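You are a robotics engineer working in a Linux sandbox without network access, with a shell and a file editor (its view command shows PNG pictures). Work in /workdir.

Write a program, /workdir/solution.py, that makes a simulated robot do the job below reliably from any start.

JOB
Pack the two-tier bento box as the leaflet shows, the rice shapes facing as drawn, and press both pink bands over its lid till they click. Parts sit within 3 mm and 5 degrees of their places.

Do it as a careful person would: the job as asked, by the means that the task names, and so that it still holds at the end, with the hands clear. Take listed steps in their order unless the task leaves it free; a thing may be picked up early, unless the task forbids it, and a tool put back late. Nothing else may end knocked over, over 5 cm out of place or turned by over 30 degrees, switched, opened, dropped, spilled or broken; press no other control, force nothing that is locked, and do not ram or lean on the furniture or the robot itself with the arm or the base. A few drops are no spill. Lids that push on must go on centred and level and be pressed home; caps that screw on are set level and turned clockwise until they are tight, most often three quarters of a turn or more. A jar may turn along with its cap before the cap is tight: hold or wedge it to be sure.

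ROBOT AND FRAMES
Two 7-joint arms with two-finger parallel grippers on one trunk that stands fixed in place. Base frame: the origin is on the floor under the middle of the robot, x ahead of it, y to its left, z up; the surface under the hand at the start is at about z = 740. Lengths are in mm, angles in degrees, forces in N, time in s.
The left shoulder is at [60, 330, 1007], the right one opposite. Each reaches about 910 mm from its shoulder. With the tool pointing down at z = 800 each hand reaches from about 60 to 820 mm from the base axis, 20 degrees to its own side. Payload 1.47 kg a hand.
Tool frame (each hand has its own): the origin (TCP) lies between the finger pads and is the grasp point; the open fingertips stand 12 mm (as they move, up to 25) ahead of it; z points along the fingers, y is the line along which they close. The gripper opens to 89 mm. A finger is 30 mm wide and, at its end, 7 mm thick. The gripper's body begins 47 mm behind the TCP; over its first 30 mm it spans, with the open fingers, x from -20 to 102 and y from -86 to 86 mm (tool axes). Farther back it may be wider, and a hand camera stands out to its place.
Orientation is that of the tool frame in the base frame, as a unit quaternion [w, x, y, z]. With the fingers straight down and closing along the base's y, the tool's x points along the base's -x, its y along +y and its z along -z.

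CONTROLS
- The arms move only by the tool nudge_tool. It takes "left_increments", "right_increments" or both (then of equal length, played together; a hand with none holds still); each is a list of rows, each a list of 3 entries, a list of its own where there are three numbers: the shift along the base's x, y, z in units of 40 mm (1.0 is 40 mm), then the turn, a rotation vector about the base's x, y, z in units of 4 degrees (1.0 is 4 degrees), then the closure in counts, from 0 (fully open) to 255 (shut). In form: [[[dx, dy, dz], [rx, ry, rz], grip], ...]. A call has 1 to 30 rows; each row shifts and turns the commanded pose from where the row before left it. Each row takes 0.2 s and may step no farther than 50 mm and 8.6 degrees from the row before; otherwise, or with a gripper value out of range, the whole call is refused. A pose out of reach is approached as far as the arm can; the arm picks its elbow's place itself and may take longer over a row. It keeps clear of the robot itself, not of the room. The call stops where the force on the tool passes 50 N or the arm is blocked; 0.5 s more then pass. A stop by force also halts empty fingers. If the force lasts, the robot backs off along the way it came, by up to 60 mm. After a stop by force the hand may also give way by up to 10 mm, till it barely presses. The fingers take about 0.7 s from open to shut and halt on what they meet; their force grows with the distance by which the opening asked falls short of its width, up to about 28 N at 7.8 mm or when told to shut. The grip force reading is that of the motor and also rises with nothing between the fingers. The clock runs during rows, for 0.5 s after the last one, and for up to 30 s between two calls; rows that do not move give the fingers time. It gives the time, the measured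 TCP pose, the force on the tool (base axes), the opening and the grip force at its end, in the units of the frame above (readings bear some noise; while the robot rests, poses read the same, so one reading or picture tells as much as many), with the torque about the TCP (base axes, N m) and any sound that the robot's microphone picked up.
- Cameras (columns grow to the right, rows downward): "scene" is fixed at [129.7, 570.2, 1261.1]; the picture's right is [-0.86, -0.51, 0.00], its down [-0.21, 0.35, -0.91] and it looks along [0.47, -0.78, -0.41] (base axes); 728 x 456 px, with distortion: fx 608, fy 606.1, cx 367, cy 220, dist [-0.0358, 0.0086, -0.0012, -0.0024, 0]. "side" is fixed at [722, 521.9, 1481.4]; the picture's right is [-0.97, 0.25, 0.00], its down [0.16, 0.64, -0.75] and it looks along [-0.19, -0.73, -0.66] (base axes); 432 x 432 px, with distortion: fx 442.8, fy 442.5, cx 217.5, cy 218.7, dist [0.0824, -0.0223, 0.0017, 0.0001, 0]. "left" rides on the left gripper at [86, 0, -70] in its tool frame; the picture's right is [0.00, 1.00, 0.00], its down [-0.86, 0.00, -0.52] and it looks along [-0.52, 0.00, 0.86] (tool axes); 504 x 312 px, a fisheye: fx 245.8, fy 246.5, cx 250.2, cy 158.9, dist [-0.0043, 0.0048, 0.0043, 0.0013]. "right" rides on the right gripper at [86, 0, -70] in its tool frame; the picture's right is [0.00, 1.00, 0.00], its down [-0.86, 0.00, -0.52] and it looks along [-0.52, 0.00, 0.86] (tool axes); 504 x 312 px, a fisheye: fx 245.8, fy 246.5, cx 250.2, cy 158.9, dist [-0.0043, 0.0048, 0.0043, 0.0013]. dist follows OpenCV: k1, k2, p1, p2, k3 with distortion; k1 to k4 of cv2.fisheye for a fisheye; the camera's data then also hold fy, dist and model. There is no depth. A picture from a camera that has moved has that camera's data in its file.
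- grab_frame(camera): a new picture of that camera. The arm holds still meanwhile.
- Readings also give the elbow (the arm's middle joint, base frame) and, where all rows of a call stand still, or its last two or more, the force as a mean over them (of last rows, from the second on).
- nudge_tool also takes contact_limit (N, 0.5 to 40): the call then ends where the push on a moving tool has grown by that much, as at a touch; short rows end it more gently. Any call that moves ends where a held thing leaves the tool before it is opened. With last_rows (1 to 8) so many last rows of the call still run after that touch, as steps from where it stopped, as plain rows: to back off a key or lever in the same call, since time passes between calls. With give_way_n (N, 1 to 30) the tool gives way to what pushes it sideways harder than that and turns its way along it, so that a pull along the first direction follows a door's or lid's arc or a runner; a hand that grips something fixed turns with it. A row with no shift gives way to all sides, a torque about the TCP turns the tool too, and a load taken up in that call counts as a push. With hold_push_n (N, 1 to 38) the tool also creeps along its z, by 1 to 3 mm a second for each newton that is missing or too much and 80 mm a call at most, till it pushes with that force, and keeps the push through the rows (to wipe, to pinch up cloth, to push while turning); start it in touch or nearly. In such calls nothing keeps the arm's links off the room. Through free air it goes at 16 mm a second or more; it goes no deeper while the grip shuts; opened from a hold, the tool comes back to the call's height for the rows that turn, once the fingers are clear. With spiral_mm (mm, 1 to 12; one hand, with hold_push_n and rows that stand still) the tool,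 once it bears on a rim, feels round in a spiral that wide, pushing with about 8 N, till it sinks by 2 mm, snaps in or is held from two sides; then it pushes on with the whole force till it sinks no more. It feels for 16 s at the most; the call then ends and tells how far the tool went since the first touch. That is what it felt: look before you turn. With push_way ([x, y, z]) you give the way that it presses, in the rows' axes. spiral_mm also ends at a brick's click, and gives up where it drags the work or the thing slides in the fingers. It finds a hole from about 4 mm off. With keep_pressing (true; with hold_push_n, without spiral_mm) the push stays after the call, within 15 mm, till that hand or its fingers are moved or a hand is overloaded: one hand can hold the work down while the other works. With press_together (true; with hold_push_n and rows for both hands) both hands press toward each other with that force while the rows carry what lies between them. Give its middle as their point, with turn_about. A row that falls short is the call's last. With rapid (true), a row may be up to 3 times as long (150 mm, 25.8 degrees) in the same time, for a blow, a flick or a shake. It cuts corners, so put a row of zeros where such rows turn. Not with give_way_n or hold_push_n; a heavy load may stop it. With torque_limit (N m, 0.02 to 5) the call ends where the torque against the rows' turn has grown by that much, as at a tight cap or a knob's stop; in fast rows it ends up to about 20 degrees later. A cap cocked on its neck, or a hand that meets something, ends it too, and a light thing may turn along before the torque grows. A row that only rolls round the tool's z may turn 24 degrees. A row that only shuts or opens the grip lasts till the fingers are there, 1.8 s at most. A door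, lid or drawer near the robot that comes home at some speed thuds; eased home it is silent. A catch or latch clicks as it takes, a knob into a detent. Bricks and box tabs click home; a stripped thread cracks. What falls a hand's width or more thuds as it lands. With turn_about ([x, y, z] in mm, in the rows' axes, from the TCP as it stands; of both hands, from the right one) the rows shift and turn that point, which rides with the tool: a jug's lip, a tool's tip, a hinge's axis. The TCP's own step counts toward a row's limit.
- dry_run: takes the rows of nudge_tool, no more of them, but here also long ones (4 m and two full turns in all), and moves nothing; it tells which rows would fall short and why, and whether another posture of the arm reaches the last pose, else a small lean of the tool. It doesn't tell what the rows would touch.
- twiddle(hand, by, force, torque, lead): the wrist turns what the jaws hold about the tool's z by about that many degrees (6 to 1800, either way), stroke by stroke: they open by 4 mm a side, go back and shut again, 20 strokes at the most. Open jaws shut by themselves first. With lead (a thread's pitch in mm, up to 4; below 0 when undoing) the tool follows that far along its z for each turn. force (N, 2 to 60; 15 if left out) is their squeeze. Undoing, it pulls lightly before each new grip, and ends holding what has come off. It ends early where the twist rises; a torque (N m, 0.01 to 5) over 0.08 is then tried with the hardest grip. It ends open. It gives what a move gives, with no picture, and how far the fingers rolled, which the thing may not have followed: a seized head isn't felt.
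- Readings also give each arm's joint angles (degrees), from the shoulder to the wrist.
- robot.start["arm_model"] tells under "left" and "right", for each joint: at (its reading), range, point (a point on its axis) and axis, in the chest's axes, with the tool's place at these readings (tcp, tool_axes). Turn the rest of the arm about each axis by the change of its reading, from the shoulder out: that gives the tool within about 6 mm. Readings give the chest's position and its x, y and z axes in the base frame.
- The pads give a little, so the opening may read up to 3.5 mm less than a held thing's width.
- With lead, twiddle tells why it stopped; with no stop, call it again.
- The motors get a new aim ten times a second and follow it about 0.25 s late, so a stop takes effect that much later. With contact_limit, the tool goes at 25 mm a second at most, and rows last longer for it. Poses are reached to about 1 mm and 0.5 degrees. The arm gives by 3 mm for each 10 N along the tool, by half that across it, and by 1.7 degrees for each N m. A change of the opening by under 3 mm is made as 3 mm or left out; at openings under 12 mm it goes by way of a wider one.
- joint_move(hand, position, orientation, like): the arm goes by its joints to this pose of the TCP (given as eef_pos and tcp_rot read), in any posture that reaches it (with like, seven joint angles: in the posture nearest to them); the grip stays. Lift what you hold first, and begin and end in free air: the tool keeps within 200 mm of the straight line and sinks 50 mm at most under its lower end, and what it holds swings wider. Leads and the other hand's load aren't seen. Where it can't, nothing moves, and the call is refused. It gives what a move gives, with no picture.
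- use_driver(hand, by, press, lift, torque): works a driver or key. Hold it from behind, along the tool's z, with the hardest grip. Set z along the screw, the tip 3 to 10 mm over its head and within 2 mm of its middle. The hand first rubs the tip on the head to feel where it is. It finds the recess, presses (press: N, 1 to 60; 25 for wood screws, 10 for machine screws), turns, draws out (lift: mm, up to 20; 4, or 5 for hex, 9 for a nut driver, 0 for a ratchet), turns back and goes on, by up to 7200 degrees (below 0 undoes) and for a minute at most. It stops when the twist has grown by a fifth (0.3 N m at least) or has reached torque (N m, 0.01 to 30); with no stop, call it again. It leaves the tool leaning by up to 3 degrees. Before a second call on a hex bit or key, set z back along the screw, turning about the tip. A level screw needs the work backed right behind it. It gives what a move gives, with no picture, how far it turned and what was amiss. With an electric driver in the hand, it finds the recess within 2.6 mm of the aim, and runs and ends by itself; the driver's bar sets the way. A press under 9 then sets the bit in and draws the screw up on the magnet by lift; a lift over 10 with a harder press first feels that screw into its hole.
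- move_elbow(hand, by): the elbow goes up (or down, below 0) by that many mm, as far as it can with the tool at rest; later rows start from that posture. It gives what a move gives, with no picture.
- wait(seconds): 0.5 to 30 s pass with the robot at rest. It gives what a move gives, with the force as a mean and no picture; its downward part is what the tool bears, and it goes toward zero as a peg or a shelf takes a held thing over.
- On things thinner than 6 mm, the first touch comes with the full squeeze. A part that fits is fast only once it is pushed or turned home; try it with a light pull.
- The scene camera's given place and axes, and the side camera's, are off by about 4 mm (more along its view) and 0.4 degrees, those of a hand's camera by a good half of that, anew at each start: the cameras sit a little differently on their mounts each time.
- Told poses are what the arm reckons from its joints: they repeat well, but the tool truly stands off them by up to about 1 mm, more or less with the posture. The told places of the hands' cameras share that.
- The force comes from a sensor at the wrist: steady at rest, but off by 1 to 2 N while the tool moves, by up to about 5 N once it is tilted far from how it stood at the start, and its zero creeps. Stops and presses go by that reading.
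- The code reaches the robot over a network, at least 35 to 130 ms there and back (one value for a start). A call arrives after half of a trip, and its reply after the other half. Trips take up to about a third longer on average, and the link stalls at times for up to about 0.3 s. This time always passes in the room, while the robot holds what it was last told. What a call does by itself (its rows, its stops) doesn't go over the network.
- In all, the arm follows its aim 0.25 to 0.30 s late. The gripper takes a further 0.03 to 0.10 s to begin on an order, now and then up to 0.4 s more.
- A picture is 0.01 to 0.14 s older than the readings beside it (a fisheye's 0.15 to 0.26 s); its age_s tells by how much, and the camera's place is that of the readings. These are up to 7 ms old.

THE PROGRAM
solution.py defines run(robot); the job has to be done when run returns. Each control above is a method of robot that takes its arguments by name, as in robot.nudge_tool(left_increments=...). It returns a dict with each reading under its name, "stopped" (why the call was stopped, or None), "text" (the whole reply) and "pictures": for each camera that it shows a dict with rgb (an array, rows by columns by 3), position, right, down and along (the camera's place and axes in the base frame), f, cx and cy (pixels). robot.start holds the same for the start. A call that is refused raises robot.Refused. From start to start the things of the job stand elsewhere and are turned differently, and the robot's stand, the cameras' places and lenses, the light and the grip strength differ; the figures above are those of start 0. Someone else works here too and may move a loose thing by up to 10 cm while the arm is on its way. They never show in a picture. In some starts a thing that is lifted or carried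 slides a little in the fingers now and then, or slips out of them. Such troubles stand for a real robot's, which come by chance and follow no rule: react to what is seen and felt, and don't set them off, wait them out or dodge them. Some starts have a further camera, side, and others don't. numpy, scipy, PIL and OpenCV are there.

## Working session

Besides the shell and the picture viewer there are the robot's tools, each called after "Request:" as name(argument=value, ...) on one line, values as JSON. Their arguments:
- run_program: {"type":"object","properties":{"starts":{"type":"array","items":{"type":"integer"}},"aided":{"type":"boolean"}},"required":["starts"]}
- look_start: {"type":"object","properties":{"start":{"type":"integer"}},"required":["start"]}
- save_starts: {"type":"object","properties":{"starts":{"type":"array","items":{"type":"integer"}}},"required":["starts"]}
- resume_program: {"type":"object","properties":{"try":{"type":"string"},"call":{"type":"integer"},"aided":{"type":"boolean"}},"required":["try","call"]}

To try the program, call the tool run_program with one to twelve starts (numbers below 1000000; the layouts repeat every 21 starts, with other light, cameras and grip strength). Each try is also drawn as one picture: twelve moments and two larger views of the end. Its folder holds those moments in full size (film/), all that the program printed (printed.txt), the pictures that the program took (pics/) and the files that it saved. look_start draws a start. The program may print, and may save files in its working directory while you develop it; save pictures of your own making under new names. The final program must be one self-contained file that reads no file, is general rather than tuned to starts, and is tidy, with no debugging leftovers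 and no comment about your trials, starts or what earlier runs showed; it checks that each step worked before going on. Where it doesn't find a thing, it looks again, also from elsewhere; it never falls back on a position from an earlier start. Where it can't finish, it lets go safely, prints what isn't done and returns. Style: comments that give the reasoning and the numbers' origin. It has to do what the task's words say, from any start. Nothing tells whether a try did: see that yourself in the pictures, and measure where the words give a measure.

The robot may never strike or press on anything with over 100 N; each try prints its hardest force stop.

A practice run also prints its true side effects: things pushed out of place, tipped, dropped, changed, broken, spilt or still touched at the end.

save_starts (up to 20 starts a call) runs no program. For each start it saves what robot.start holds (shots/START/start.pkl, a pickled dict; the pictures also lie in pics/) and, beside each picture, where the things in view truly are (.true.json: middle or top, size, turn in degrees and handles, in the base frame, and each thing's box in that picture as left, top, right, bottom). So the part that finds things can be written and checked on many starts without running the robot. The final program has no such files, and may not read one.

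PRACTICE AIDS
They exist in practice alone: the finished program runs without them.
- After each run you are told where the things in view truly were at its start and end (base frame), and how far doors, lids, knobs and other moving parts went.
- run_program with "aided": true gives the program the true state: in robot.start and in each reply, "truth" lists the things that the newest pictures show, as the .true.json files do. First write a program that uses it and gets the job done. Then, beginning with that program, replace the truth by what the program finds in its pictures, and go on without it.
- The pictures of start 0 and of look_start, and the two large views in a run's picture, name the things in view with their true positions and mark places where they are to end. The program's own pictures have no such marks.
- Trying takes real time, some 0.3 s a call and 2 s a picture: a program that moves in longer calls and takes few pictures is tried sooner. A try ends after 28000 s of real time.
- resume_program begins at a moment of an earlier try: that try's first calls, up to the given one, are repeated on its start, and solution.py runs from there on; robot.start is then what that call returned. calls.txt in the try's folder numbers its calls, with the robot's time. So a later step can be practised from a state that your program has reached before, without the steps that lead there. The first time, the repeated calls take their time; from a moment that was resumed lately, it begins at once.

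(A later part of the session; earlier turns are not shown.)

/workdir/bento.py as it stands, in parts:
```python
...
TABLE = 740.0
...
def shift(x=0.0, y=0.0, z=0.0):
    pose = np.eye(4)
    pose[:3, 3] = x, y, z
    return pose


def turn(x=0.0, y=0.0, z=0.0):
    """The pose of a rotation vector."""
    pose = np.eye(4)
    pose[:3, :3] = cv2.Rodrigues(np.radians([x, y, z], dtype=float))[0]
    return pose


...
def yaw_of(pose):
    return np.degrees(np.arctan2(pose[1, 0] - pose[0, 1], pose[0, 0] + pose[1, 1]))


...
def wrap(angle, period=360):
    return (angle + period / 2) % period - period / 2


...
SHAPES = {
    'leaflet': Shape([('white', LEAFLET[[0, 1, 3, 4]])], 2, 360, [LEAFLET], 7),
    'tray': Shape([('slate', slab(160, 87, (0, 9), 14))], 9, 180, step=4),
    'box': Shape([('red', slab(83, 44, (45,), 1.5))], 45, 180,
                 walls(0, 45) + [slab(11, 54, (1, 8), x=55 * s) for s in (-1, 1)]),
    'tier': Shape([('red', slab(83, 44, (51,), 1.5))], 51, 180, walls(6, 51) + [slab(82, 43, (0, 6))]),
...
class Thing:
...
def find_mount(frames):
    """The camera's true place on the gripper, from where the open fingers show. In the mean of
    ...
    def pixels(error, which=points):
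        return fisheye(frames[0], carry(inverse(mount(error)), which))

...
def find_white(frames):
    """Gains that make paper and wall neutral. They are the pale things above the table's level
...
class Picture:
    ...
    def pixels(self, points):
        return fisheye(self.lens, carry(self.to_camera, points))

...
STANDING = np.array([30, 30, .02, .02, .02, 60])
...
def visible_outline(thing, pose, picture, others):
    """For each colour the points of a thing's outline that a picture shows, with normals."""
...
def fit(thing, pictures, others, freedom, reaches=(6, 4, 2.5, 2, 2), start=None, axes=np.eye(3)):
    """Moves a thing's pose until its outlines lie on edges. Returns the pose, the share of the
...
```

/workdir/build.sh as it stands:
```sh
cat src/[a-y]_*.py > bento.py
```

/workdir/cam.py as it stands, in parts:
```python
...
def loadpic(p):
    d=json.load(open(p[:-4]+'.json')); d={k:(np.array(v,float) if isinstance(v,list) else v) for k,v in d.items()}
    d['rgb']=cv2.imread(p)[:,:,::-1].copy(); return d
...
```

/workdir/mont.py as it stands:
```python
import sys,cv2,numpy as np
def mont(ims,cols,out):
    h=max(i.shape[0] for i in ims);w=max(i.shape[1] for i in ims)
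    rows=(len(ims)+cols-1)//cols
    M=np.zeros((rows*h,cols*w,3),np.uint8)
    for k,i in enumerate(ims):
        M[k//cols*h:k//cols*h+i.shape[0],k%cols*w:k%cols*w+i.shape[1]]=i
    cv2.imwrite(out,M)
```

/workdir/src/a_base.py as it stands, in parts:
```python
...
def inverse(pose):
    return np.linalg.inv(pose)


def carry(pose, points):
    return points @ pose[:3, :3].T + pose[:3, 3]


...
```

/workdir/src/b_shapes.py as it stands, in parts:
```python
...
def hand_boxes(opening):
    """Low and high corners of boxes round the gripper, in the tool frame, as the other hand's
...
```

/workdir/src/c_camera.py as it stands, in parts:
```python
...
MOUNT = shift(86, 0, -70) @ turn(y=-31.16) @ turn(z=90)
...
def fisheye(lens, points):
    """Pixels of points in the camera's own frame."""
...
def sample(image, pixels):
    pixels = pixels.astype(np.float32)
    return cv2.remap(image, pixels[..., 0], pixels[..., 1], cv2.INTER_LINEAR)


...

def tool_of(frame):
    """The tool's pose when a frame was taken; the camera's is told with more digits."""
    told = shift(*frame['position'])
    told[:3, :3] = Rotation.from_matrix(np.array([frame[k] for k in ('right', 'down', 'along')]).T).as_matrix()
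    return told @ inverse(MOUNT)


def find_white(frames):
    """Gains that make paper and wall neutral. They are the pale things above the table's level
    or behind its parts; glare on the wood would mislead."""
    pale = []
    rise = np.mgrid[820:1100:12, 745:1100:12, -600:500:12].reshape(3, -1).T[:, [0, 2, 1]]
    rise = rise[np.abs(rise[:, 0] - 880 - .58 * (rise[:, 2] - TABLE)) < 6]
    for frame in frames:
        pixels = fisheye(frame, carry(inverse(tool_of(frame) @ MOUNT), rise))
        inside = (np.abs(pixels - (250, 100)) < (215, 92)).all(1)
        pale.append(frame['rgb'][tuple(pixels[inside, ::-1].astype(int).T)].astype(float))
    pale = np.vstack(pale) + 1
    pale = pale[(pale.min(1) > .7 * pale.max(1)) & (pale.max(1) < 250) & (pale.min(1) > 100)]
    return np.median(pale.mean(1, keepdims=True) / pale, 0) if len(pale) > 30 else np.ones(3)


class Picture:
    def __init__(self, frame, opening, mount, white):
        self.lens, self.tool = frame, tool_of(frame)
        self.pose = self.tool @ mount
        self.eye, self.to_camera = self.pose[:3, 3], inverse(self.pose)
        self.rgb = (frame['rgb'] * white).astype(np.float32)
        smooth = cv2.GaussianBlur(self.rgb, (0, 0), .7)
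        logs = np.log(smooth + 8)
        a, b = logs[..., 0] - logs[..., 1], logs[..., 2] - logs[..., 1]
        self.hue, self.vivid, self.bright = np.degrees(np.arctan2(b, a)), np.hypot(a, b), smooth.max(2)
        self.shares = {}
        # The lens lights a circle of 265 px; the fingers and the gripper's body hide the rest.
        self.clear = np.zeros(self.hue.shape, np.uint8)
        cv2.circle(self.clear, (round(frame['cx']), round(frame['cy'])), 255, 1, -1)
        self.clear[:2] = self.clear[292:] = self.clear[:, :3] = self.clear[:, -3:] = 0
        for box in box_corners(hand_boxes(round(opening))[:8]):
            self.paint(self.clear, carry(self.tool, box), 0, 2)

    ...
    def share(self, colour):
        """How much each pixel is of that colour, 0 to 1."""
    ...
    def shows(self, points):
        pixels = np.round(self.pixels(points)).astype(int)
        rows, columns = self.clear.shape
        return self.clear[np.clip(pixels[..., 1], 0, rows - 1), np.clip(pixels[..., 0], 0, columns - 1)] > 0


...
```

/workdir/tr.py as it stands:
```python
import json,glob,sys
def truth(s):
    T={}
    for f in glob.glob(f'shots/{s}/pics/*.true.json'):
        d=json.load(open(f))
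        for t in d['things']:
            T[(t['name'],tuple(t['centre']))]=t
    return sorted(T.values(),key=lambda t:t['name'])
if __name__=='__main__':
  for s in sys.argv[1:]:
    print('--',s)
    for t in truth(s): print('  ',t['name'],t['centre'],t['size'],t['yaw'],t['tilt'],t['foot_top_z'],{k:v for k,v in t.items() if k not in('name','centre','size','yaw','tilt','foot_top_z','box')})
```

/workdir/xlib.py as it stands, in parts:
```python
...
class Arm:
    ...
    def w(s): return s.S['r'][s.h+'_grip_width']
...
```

View /workdir/v/a.png

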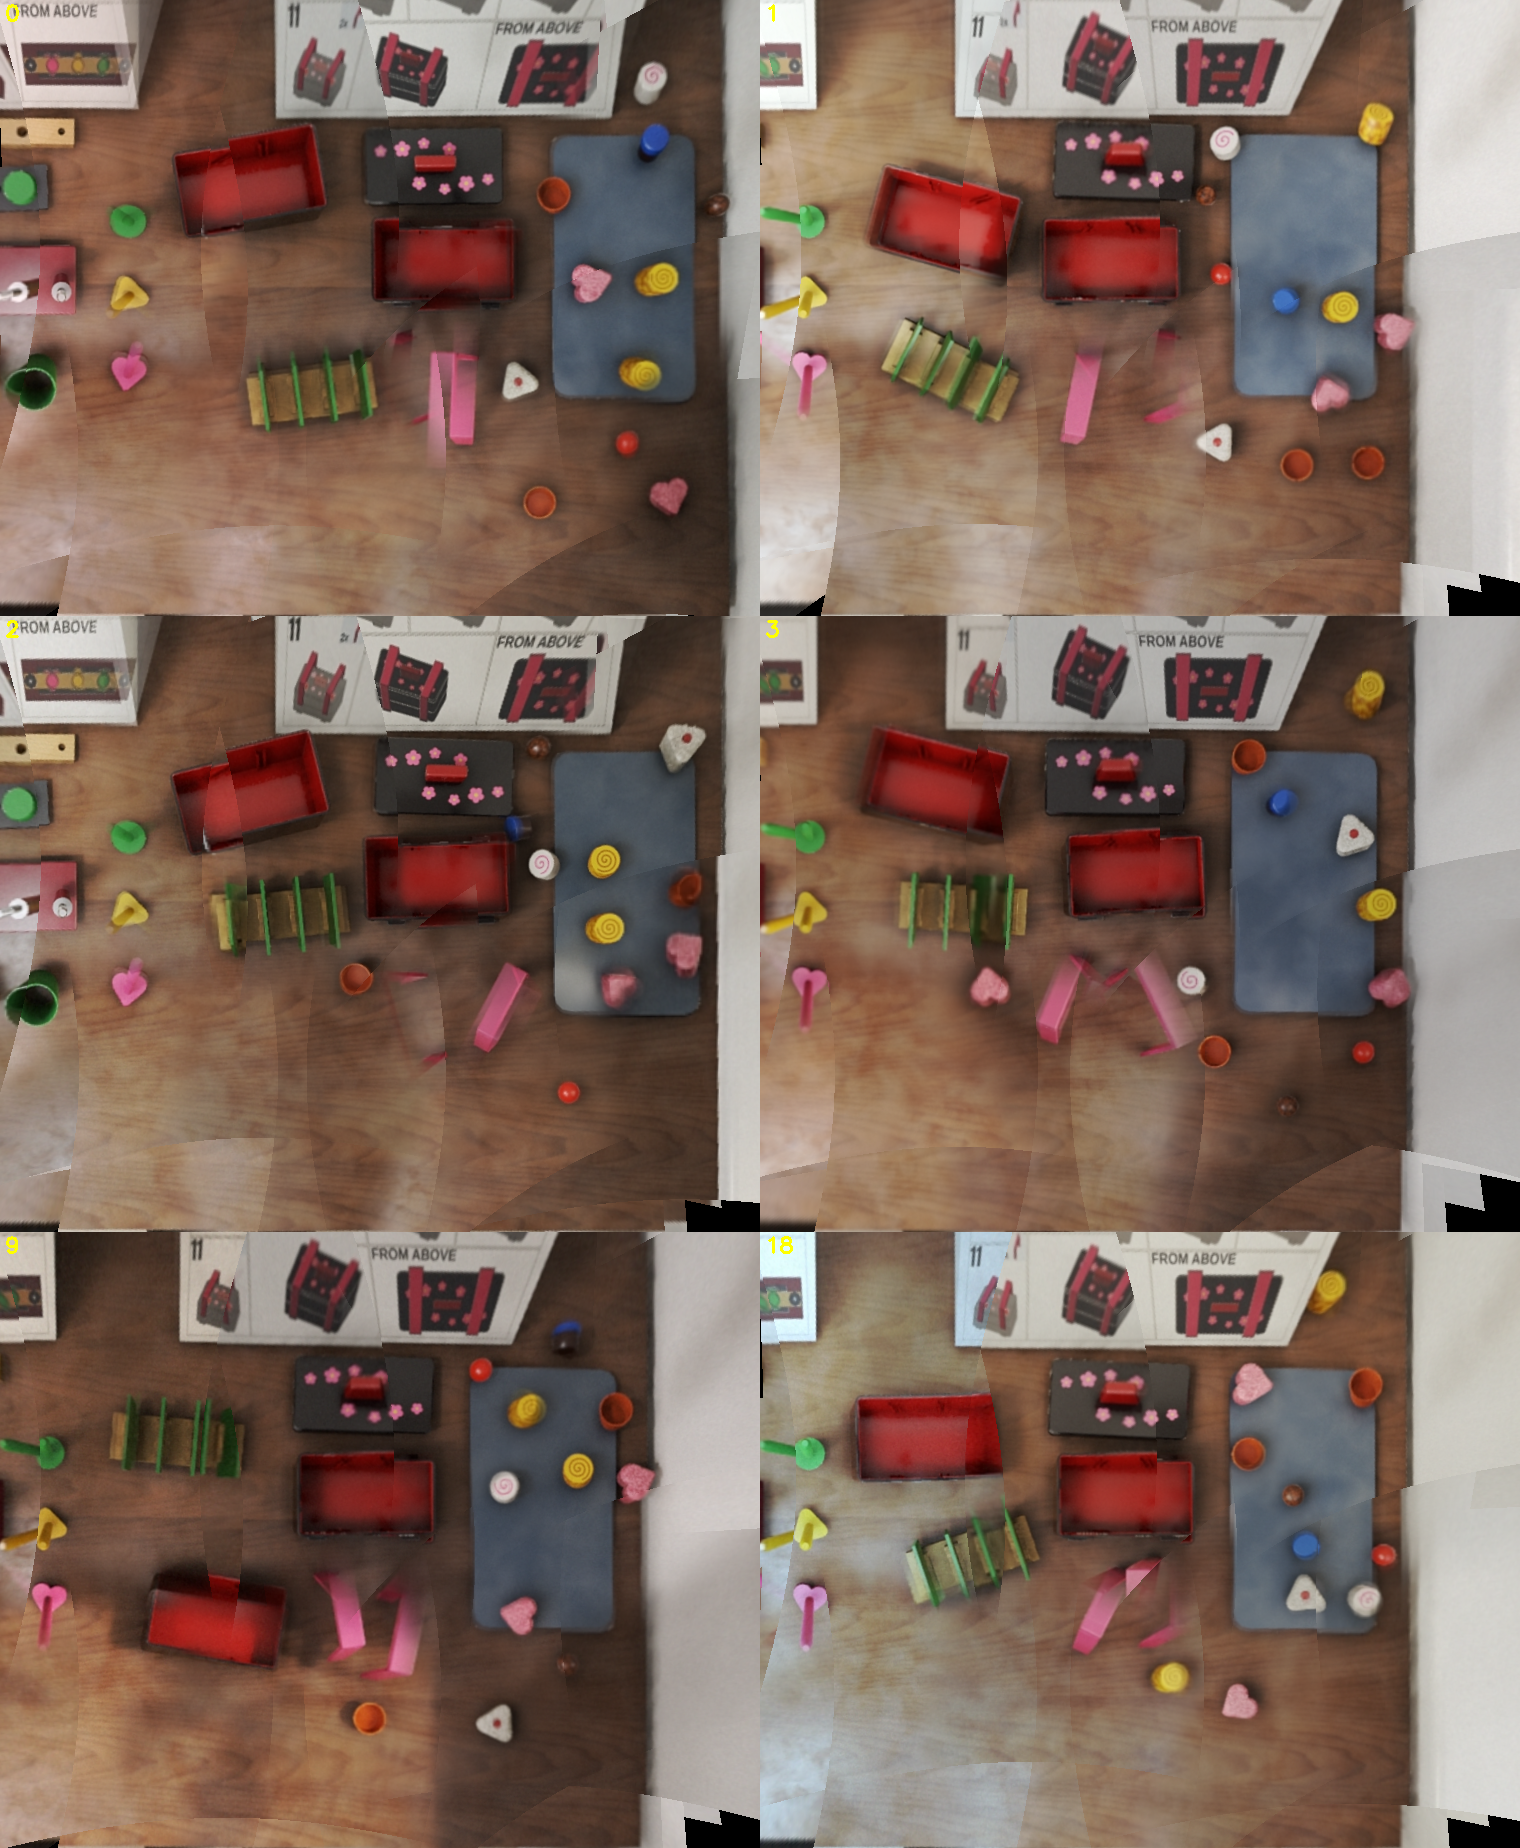

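```bash
cd /workdir && cat > off.py <<'E'
import glob,json,time,sys,pickle
import numpy as np,cv2
from cam import loadpic
from tr import truth
from mont import mont
from bento import *
KIND={'bento box':'box','bento lid':'lid','cherry tomato':'tomato','green divider':'divider','heart onigiri':'heart','meatball':'meatball','omelette roll':'roll','orange food cup':'cup','triangle onigiri':'triangle','upper bento tier':'tier','fish cake':'fish cake'}
def kind_of(n):
    if n in KIND: return KIND[n]
    if 'band' in n: return 'band'
    if 'pot' in n or 'sauce' in n: return 'pot'
    if 'fish' in n: return 'fish cake'
def rawdir(s): return [p for p in glob.glob(f'runs/0[01][019]_start{s}') if p[5:8] in('009','010','011')][-1]
def frames(d,h): return [loadpic(f) for f in sorted(glob.glob(d+f'/pics/*{h}.png'))]
def survey(s,skip0=False):
    d=rawdir(s);P=[]
    for h in('left','right'):
        F=frames(d,h);m=find_mount(F);w=find_white(F)
        for f in F[skip0:]:
            p=Picture(f,88.8,m,w);p.hand=h;P.append(p)
    return P
def tthings(s):
    out=[]
    for t in truth(s):
        k=kind_of(t['name'])
        if k is None: continue
        sh=SHAPES[k];th=Thing(k,shift(*t['centre'])@turn(z=t['yaw'])@shift(0,0,-sh.height/2));th.t=t
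        if t['tilt']==0: th.pose[2,3]=t['foot_top_z'][0]
        out.append(th)
    return out
def draw(p,things,k=1,others=None,all_=False):
    im=cv2.resize(np.clip(p.rgb,0,255).astype(np.uint8)[:,:,::-1].copy(),None,fx=k,fy=k,interpolation=cv2.INTER_CUBIC)
    for t in things:
        for c,pts,n in visible_outline(t,t.pose,p,[o for o in (others if others is not None else things) if o is not t]):
            for u in (p.pixels(pts)+.5)*k-.5: cv2.circle(im,tuple(np.round(u).astype(int)),0 if k<3 else 1,(255,255,0),-1)
    return im
def crop(p,t,k=4,r=28,others=()):
    c=p.pixels(t.middle);M=np.array([[k,0,-(c[0]-r)*k],[0,k,-(c[1]-r)*k]])
    im=cv2.warpAffine(np.clip(p.rgb,0,255).astype(np.uint8)[:,:,::-1].copy(),M,(2*r*k,2*r*k),flags=cv2.INTER_CUBIC)
    im=(255*(im/255.)**.75).astype(np.uint8)
    for _,pts,n in visible_outline(t,t.pose,p,[o for o in others if o is not t]):
        for u in p.pixels(pts)@M[:,:2].T+M[:,2]: cv2.circle(im,tuple(np.round(u).astype(int)),1,(255,255,0),-1)
    return im
E
sh build.sh; cat > t.py <<'E'
from off import *
for s in (0,1):
    t0=time.time();P=survey(s);T=tthings(s);print(s,time.time()-t0)
    for t in T:
        best=None;t0=time.time()
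        for a in ([0,90,180,270] if t.kind in('heart',) else [0,60] if t.kind=='triangle' else [0]):
            pose,sc,n=fit(t,P,T,STANDING,start=t.pose@turn(z=a))
            if best is None or sc>best[1]: best=(pose,sc,n,a)
        pose,sc,n,a=best
        print(t.kind,t.t['tilt'],np.round(pose[:3,3]-t.pose[:3,3],1),round(wrap(yaw_of(pose)-yaw_of(t.pose)),1),round(sc,2),n,round(time.time()-t0,2))
E
python t.py
```

```text
0 0.347745418548584
box 0 [-0.7 -1.6 -0. ] 0.3 0.45 506 0.08
lid 0 [ 1.4 -0.3 -0. ] 1.6 0.27 645 0.12
tomato 0 [ 0.1 -2.5  0. ] -8.5 0.51 318 0.06
divider 0 [-1.8  0.  -0. ] 0.1 0.45 420 0.07
divider 0 [-0.9 -1.8 -0. ] 0.3 0.41 467 0.06
divider 0 [-1.1 -1.5 -0. ] 0.3 0.4 443 0.05
divider 0 [-0.5 -1.  -0. ] 0.3 0.42 477 0.06
heart 0 [-0.1 -1.   0. ] 0.2 0.53 578 0.41
heart 0 [-0.2 -3.7  0. ] 0.1 0.48 479 0.29
meatball 0 [1.5 0.  0. ] -10.6 0.31 290 0.05
roll 0 [ 0.5 -0.6  0. ] 11.3 0.62 440 0.06
roll 0 [ 0.3 -1.2  0. ] -4.8 0.58 447 0.05
cup 0 [ 0.8 -4.2 -0. ] -2.6 0.5 565 0.06
cup 0 [0.6 0.  0. ] 2.0 0.51 611 0.05
triangle 0 [-4.  -3.4  0. ] 0.1 0.37 726 0.15
tier 0 [-2.1 -2.  -0. ] 1.0 0.49 419 0.05
1 0.33800792694091797
box 0 [-0.3 -0.2 -0. ] -0.0 0.45 508 0.08
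lid 0 [ 0.1  0.1 -0. ] -0.1 0.28 571 0.11
tomato 0 [ 0.1 -0.8 -0. ] -20.9 0.58 412 0.08
divider 0 [ 0.1  0.6 -0. ] 0.3 0.44 440 0.06
divider 0 [-0.3  0.2 -0. ] 0.5 0.49 442 0.05
divider 0 [ 0.4  0.1 -0. ] 0.3 0.5 426 0.05
divider 0 [-0.1 -0.  -0. ] 0.3 0.43 462 0.05
heart 0 [-1.3 -0.8 -0. ] -3.5 0.6 571 0.33
heart 0 [-0.4  0.  -0. ] -0.0 0.71 686 0.43
meatball 175 [ 1.4 -0.6  0. ] 12.9 0.25 416 0.07
roll 23 [ 1.3 -1.7 -0. ] -1.3 0.5 542 0.06
roll 0 [-0.6 -0.2 -0. ] -3.3 0.76 458 0.05
cup 0 [-0.7 -0.3 -0. ] -3.6 0.6 394 0.05
cup 0 [-0.3  0.  -0. ] 2.8 0.53 529 0.05
triangle 0 [ 2.9  2.6 -0. ] -1.1 0.5 636 0.13
tier 0 [-2.6 -0.9 -0. ] -0.6 0.42 425 0.05
```

```bash
cd /workdir && cat > t.py <<'E'
from off import *
import collections
R=collections.defaultdict(list)
for s in range(21):
    P=survey(s);T=tthings(s);E={'left':[],'right':[]}
    for t in T:
        if t.t['tilt']: continue
        if t.kind=='triangle': t.pose=t.pose@shift(0,-4.1,0)
        best=None
        for a in ([0,180] if t.kind in('heart',) else [0,60] if t.kind=='triangle' else [0]):
            pose,sc,n=fit(t,P,T,STANDING,start=t.pose@turn(z=a))
            if best is None or sc>best[1]: best=(pose,sc,n,a)
        pose,sc,n,a=best
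        R[t.kind].append(np.r_[(pose[:2,3]-t.pose[:2,3]),(inverse(t.pose)@pose)[:2,3],wrap(yaw_of(pose)-yaw_of(t.pose)),sc])
        for h in E:
            p2,sc,n=fit(t,[p for p in P if p.hand==h],T,STANDING,start=pose)
            if n>60 and t.kind in('divider','heart','roll','cup','tomato'): E[h].append(p2[:2,3]-t.pose[:2,3])
    print(s,{h:np.round(np.median(E[h],0),1).tolist() for h in E})
np.set_printoptions(suppress=True,precision=2)
for k,v in R.items(): v=np.array(v);print(k,len(v),np.median(v,0),1.48*np.median(abs(v-np.median(v,0)),0),abs(v).max(0))
E
python t.py
```

```text
0 {'left': [-0.6, 0.2], 'right': [0.2, -2.3]}
1 {'left': [-1.1, 1.4], 'right': [-0.2, -0.5]}
2 {'left': [2.1, 1.5], 'right': [0.2, -0.4]}
3 {'left': [-1.1, -0.4], 'right': [-0.2, -1.9]}
4 {'left': [0.9, 1.7], 'right': [1.0, 0.0]}
5 {'left': [-0.2, 0.8], 'right': [0.3, 0.0]}
6 {'left': [1.2, 1.7], 'right': [0.4, 1.0]}
7 {'left': [0.3, -0.1], 'right': [0.3, -0.5]}
8 {'left': [0.2, 1.4], 'right': [-0.5, 0.3]}
9 {'left': [-0.1, 2.0], 'right': [-1.2, 0.5]}
10 {'left': [0.7, 0.8], 'right': [-0.1, -0.1]}
11 {'left': [1.0, 1.5], 'right': [0.5, 1.0]}
12 {'left': [0.3, 1.1], 'right': [-0.3, -0.7]}
13 {'left': [-0.3, 1.4], 'right': [-1.2, 0.5]}
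14 {'left': [-0.5, 1.5], 'right': [-0.3, 0.2]}
15 {'left': [-0.3, -0.5], 'right': [1.8, -0.4]}
16 {'left': [1.5, 1.4], 'right': [-0.3, 0.7]}
17 {'left': [-1.7, 0.1], 'right': [-0.2, -0.3]}
18 {'left': [-0.6, 2.0], 'right': [-2.1, 0.7]}
19 {'left': [0.8, 2.3], 'right': [-0.6, 0.1]}
20 {'left': [-0.4, 0.3], 'right': [-0.7, 0.3]}
box 21 [ 0.19 -0.55  0.55  0.12  0.1   0.45] [0.71 0.59 0.79 0.62 0.27 0.05] [2.49 2.76 2.75 2.49 0.66 0.55]
lid 21 [ 0.72  0.62 -0.62  0.7  -0.15  0.28] [2.2  0.81 0.8  2.17 0.82 0.04] [3.8  2.91 2.78 3.79 2.19 0.35]
tomato 17 [-0.61  0.17 -0.38 -0.3  -2.45  0.65] [1.03 0.73 0.96 0.59 5.36 0.09] [ 2.    2.5   2.48  1.27 21.57  0.79]
divider 84 [ 0.34  0.33 -0.25  0.31  0.13  0.49] [0.72 0.69 0.71 0.7  0.37 0.06] [2.   2.14 2.11 1.88 1.63 0.61]
heart 31 [-0.3   0.41  0.1  -0.23 -0.04  0.56] [0.57 1.13 0.89 0.92 0.8  0.12] [2.31 3.72 3.53 2.2  3.54 0.71]
meatball 17 [-0.54  0.37  0.31  0.18 -1.55  0.24] [ 1.06  0.56  0.68  1.55 10.3   0.11] [ 3.44  3.19  3.22  3.01 19.37  0.56]
roll 39 [-0.47  0.38  0.18  0.35  0.8   0.69] [0.86 0.69 1.06 0.51 6.06 0.08] [ 3.58  1.69  3.22  1.96 31.87  0.8 ]
cup 39 [ 0.16  0.17 -0.1   0.22 -2.04  0.59] [1.22 0.96 1.05 0.76 6.61 0.14] [ 2.6   4.19  4.26  2.41 21.8   0.78]
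triangle 21 [-0.93  0.49  0.17  0.49  0.14  0.51] [0.97 0.64 1.21 1.07 0.6  0.11] [2.11 2.03 1.85 2.31 1.74 0.65]
tier 21 [-1.08 -0.33 -0.24  0.17 -0.21  0.49] [1.57 0.71 1.19 1.2  0.29 0.08] [3.69 2.34 2.79 3.64 1.01 0.6 ]
```

```bash
cd /workdir && python -c "
from tr import *
for s in range(40):
  try:
    o=[(t['name'][:8],t['centre'],t['tilt'],t['foot_top_z']) for t in truth(s) if t['tilt']>2]
    if o and (s<21 or any(a[0] in('meatball','cherry t') for a in o)): print(s,o)
  except Exception as e: print(s,e)
"; cat shots/1/pics/000_scene.true.json | head -c 600
```

```text
1 [('meatball', [757.0, -228.0, 752.0], 175, [738.0, 766.0]), ('omelette', [842.0, -436.0, 758.0], 23, [738.0, 778.0])]
2 [('meatball', [837.0, -343.0, 753.0], 76, [734.0, 772.0])]
3 [('heart on', [541.0, -456.0, 757.0], 24, [733.0, 782.0])]
4 [('heart on', [801.0, -251.0, 760.0], 20, [738.0, 782.0])]
5 [('heart on', [852.0, -403.0, 758.0], 20, [735.0, 780.0]), ('omelette', [631.0, -448.0, 759.0], 30, [738.0, 781.0])]
6 [('cherry t', [592.0, -468.0, 752.0], 106, [733.0, 772.0])]
7 [('heart on', [566.0, -246.0, 759.0], 20, [739.0, 778.0]), ('heart on', [522.0, -448.0, 760.0], 20, [737.0, 783.0])]
8 [('heart on', [575.0, -244.0, 758.0], 16, [739.0, 777.0]), ('orange f', [650.0, -247.0, 755.0], 21, [737.0, 773.0])]
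11 [('cherry t', [591.0, -537.0, 752.0], 176, [738.0, 765.0])]
12 [('omelette', [506.0, -441.0, 758.0], 24, [738.0, 779.0]), ('orange f', [652.0, -454.0, 755.0], 20, [738.0, 771.0])]
13 [('meatball', [801.0, -227.0, 753.0], 104, [734.0, 772.0])]
14 [('cherry t', [837.0, -542.0, 752.0], 63, [730.0, 774.0]), ('heart on', [484.0, -492.0, 756.0], 18, [734.0, 779.0]), ('orange f', [720.0, -351.0, 756.0], 28, [735.0, 777.0])]
15 [('heart on', [581.0, -299.0, 759.0], 21, [738.0, 780.0]), ('heart on', [531.0, -504.0, 758.0], 18, [739.0, 777.0]), ('meatball', [851.0, -491.0, 753.0], 76, [731.0, 774.0])]
16 [('heart on', [568.0, -230.0, 761.0], 22, [737.0, 784.0])]
18 [('cherry t', [599.0, -452.0, 752.0], 3, [739.0, 765.0])]
20 [('heart on', [623.0, -458.0, 757.0], 20, [734.0, 780.0])]
22 [('meatball', [758.0, -228.0, 752.0], 175, [738.0, 766.0]), ('omelette', [842.0, -436.0, 758.0], 23, [738.0, 778.0])]
23 [('meatball', [837.0, -342.0, 753.0], 76, [734.0, 772.0])]
27 [('cherry t', [592.0, -468.0, 752.0], 106, [733.0, 772.0])]
32 [('cherry t', [591.0, -537.0, 752.0], 176, [738.0, 765.0])]
34 [('meatball', [801.0, -227.0, 753.0], 104, [734.0, 772.0])]
35 [('cherry t', [836.0, -543.0, 752.0], 63, [730.0, 774.0]), ('heart on', [484.0, -492.0, 756.0], 18, [734.0, 779.0]), ('orange f', [720.0, -352.0, 756.0], 28, [735.0, 777.0])]
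36 [('heart on', [581.0, -299.0, 759.0], 21, [738.0, 780.0]), ('heart on', [531.0, -504.0, 758.0], 18, [739.0, 777.0]), ('meatball', [851.0, -491.0, 753.0], 76, [731.0, 774.0])]
39 [('cherry t', [599.0, -452.0, 752.0], 3, [739.0, 765.0])]
{"time_s": 0.0, "things": [{"name": "bento box", "centre": [672.0, -107.0, 763.0], "size": [174.0, 108.0, 45.0], "yaw": -90.0, "tilt": 0, "foot_top_z": [740.0, 785.0], "box": [240, 231, 343, 307]}, {"name": "upper bento tier", "centre": [717.0, 97.0, 766.0], "size": [174.0, 96.0, 51.0], "yaw": 75.0, "tilt": 0, "foot_top_z": [740.0, 791.0], "box": [118, 269, 257, 365]}, {"name": "bento lid", "centre": [800.0, -125.0, 760.0], "size": [174.0, 96.0, 39.0], "yaw": -92.0, "tilt": 0, "foot_top_z": [740.0, 779.0], "box": [190, 228, 286, 277]}, {"name": "green divider", "centre": [564.0, 146.0, 764.0],
```

```bash
cd /workdir
python - <<'E'
import re
s=open('src/c_camera.py').read()
a=s.index('def tool_of');b=s.index('class Picture')
s=s[:a]+'''def find_white(frames):
    """Gains that make paper and plaster neutral. They are the pale things that stand behind the
    parts; glare on the wood would mislead."""
    behind = np.mgrid[900:1400:15, -700:600:15, TABLE:TABLE + 1].reshape(3, -1).T
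    pale = []
    for frame in frames:
        pixels = fisheye(frame, carry(inverse(frame['tool'] @ MOUNT), behind))
        inside = (np.abs(pixels - (250, 100)) < (215, 92)).all(1)
        pale.append(frame['rgb'][tuple(pixels[inside, ::-1].astype(int).T)] + 1.0)
    pale = np.vstack(pale)
    pale = pale[(pale.min(1) > .7 * pale.max(1)) & (pale.max(1) < 250) & (pale.min(1) > 100)]
    return np.median(pale.mean(1, keepdims=True) / pale, 0) if len(pale) > 30 else np.ones(3)


'''+s[b:]
s=s.replace('''    def __init__(self, frame, opening, mount, white):
        self.lens, self.tool = frame, tool_of(frame)
''','''    """A hand camera's frame, to which the tool's pose and opening of that moment were added."""

    def __init__(self, frame, mount, white):
        self.lens, self.tool = frame, frame['tool']
''').replace("hand_boxes(round(opening))[:8]","hand_boxes(round(frame['opening']))[:8]")
open('src/c_camera.py','w').write(s)
s=open('off.py').read()
s=s.replace("def frames(d,h): return [loadpic(f) for f in sorted(glob.glob(d+f'/pics/*{h}.png'))]",'''def addtool(f,h,w=88.8):
    told=shift(*f['position']);told[:3,:3]=Rotation.from_matrix(np.array([f[k] for k in('right','down','along')]).T).as_matrix()
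    M=MOUNT.copy();M[:3,3]=(85.3,.7,-69.3) if h=='left' else (86,-.3,-70)
    f['tool']=told@inverse(M);f['opening']=w;return f
def frames(d,h): return [addtool(loadpic(f),h) for f in sorted(glob.glob(d+f'/pics/*{h}.png'))]''').replace("Picture(f,88.8,m,w)","Picture(f,m,w)")
open('off.py','w').write(s)
E
sh build.sh; cat > t.py <<'E'
from off import *
G=np.mgrid[1000:220:-2.,400:-640:-2.].transpose(1,2,0)
def sec(P,fn,z):
    pts=np.dstack([G,np.full(G.shape[:2],z)]);tot=0;W=0
    for p in P:
        px=p.pixels(pts);d=pts-p.eye;w=sample(p.clear,px)*(-d[...,2]/np.linalg.norm(d,axis=2))**2
        v=sample(fn(p),px);tot=tot+(w[...,None] if v.ndim==3 else w)*v;W=W+w
    return tot/((W[...,None] if v.ndim==3 else W)+.05)
ims=[]
for s in (3,9,0,13,15,7):
    P=survey(s);t0=time.time()
    a=sec(P,lambda p:p.rgb,755);b=sec(P,lambda p:p.share('brown'),755);h=sec(P,lambda p:np.clip(p.hue,-60,0).astype(np.float32),755)
    ims+=[np.clip(a*1.4,0,255).astype(np.uint8)[:,:,::-1],cv2.cvtColor((b*255).astype(np.uint8),8),cv2.cvtColor(np.clip((h+55)*6,0,255).astype(np.uint8),8)]
print(time.time()-t0)
mont([i[:340,100:] for i in ims],3,'v/a.png')
E
python t.py
```

```text
0.41469430923461914
```

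View /workdir/v/a.png

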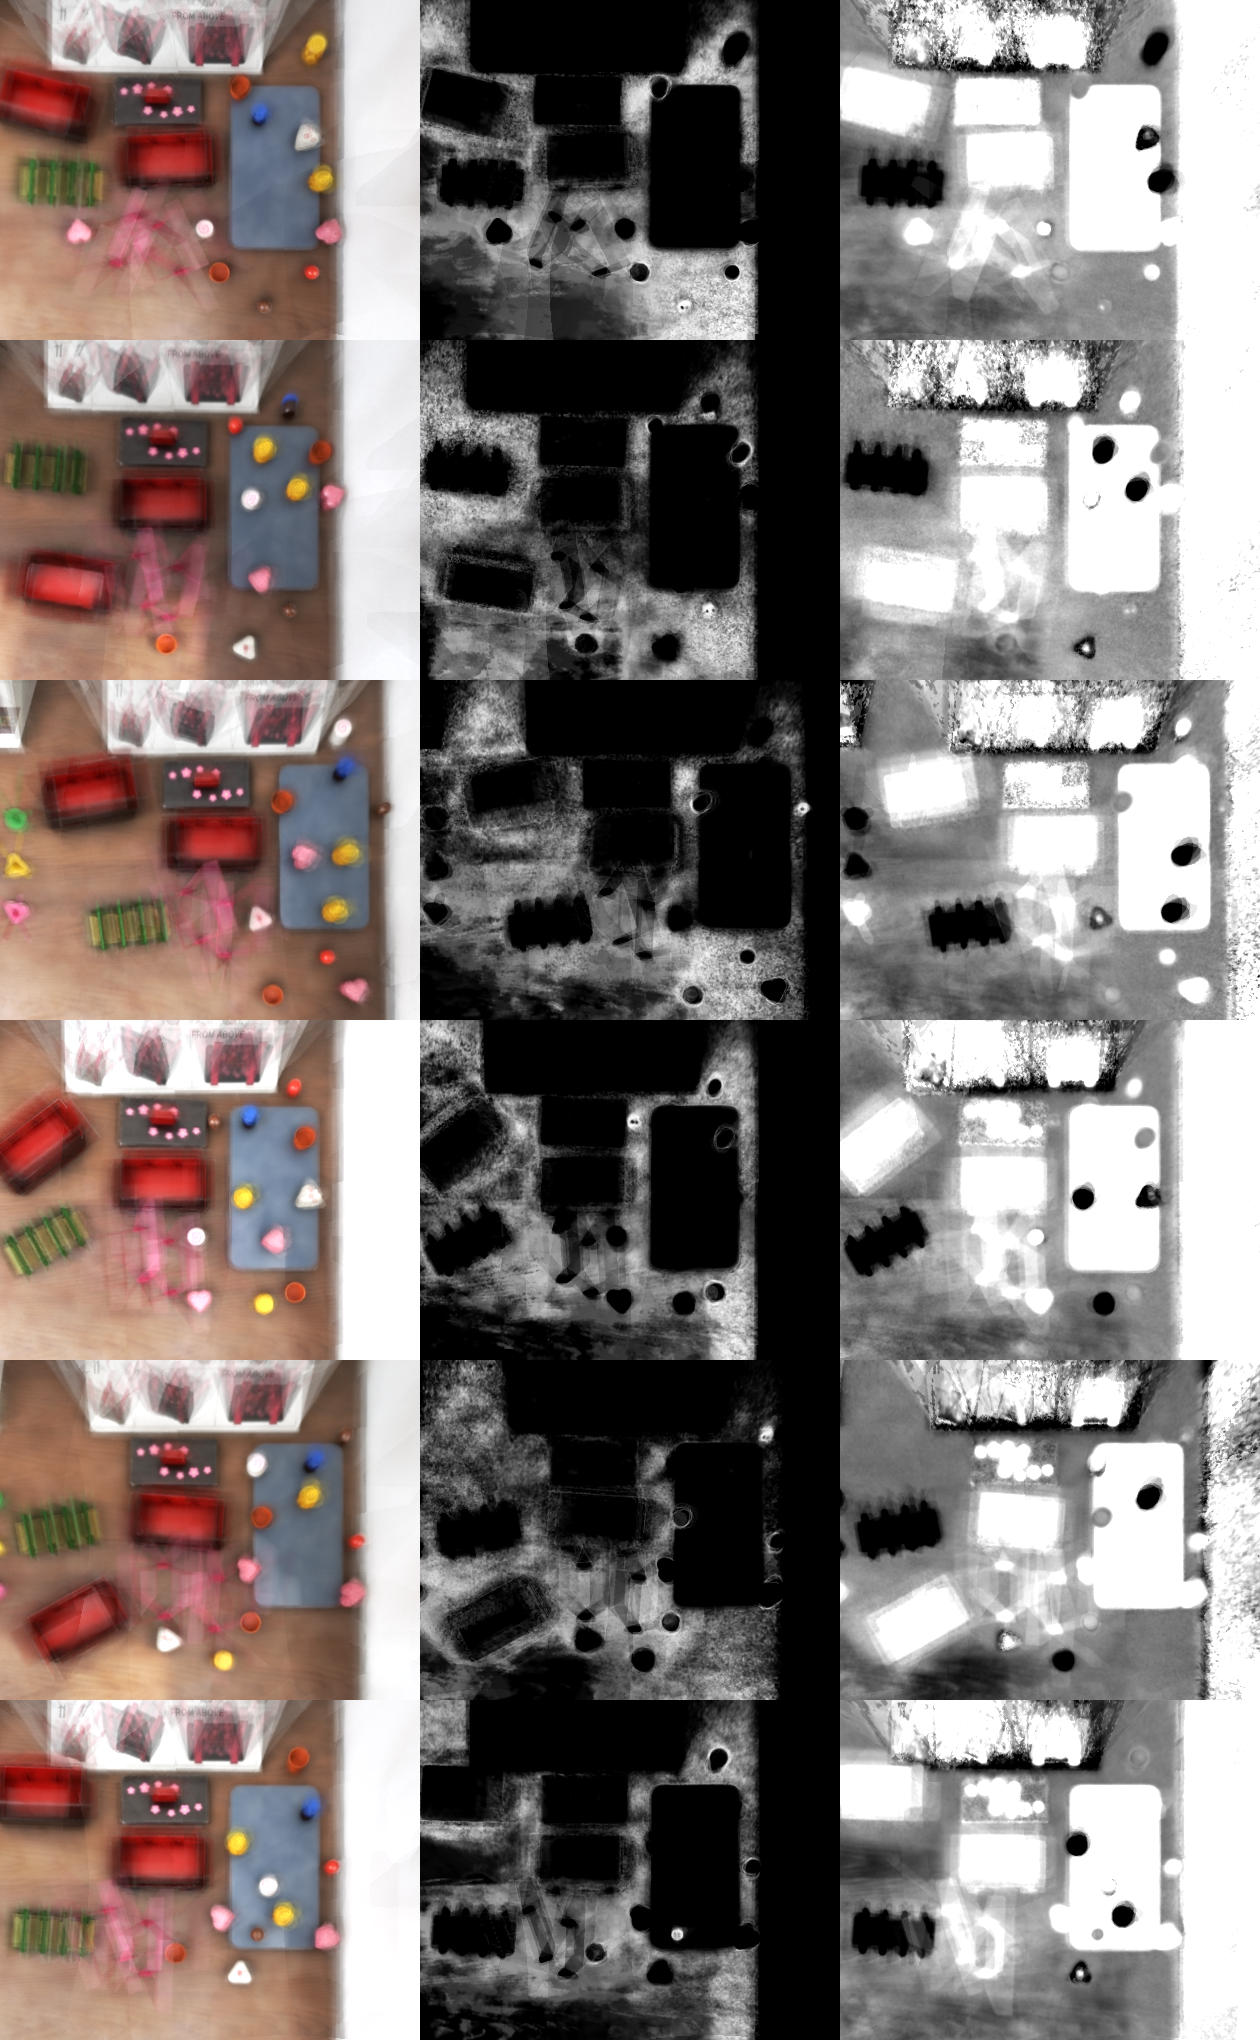

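```bash
cd /workdir && cat > t.py <<'E'
from off import *
ims=[]
for s in range(21):
    P=survey(s);T=tthings(s)
    for t in T:
        if t.kind=='meatball':
            Q=sorted([p for p in P if p.shows(t.middle)],key=lambda p:np.linalg.norm(p.eye-t.middle))[:3]
            for p in Q:
                c=p.pixels(t.middle);k=3;r=24;M=np.array([[k,0,-(c[0]-r)*k],[0,k,-(c[1]-r)*k]])
                im=cv2.warpAffine(np.clip(p.rgb*1.4,0,255).astype(np.uint8)[:,:,::-1].copy(),M,(2*r*k,2*r*k),flags=cv2.INTER_CUBIC);cv2.putText(im,str(s),(2,12),0,.4,(0,255,255),1);ims.append(im)
mont(ims,9,'v/a.png')
E
python t.py
```

```text
(no output)
```

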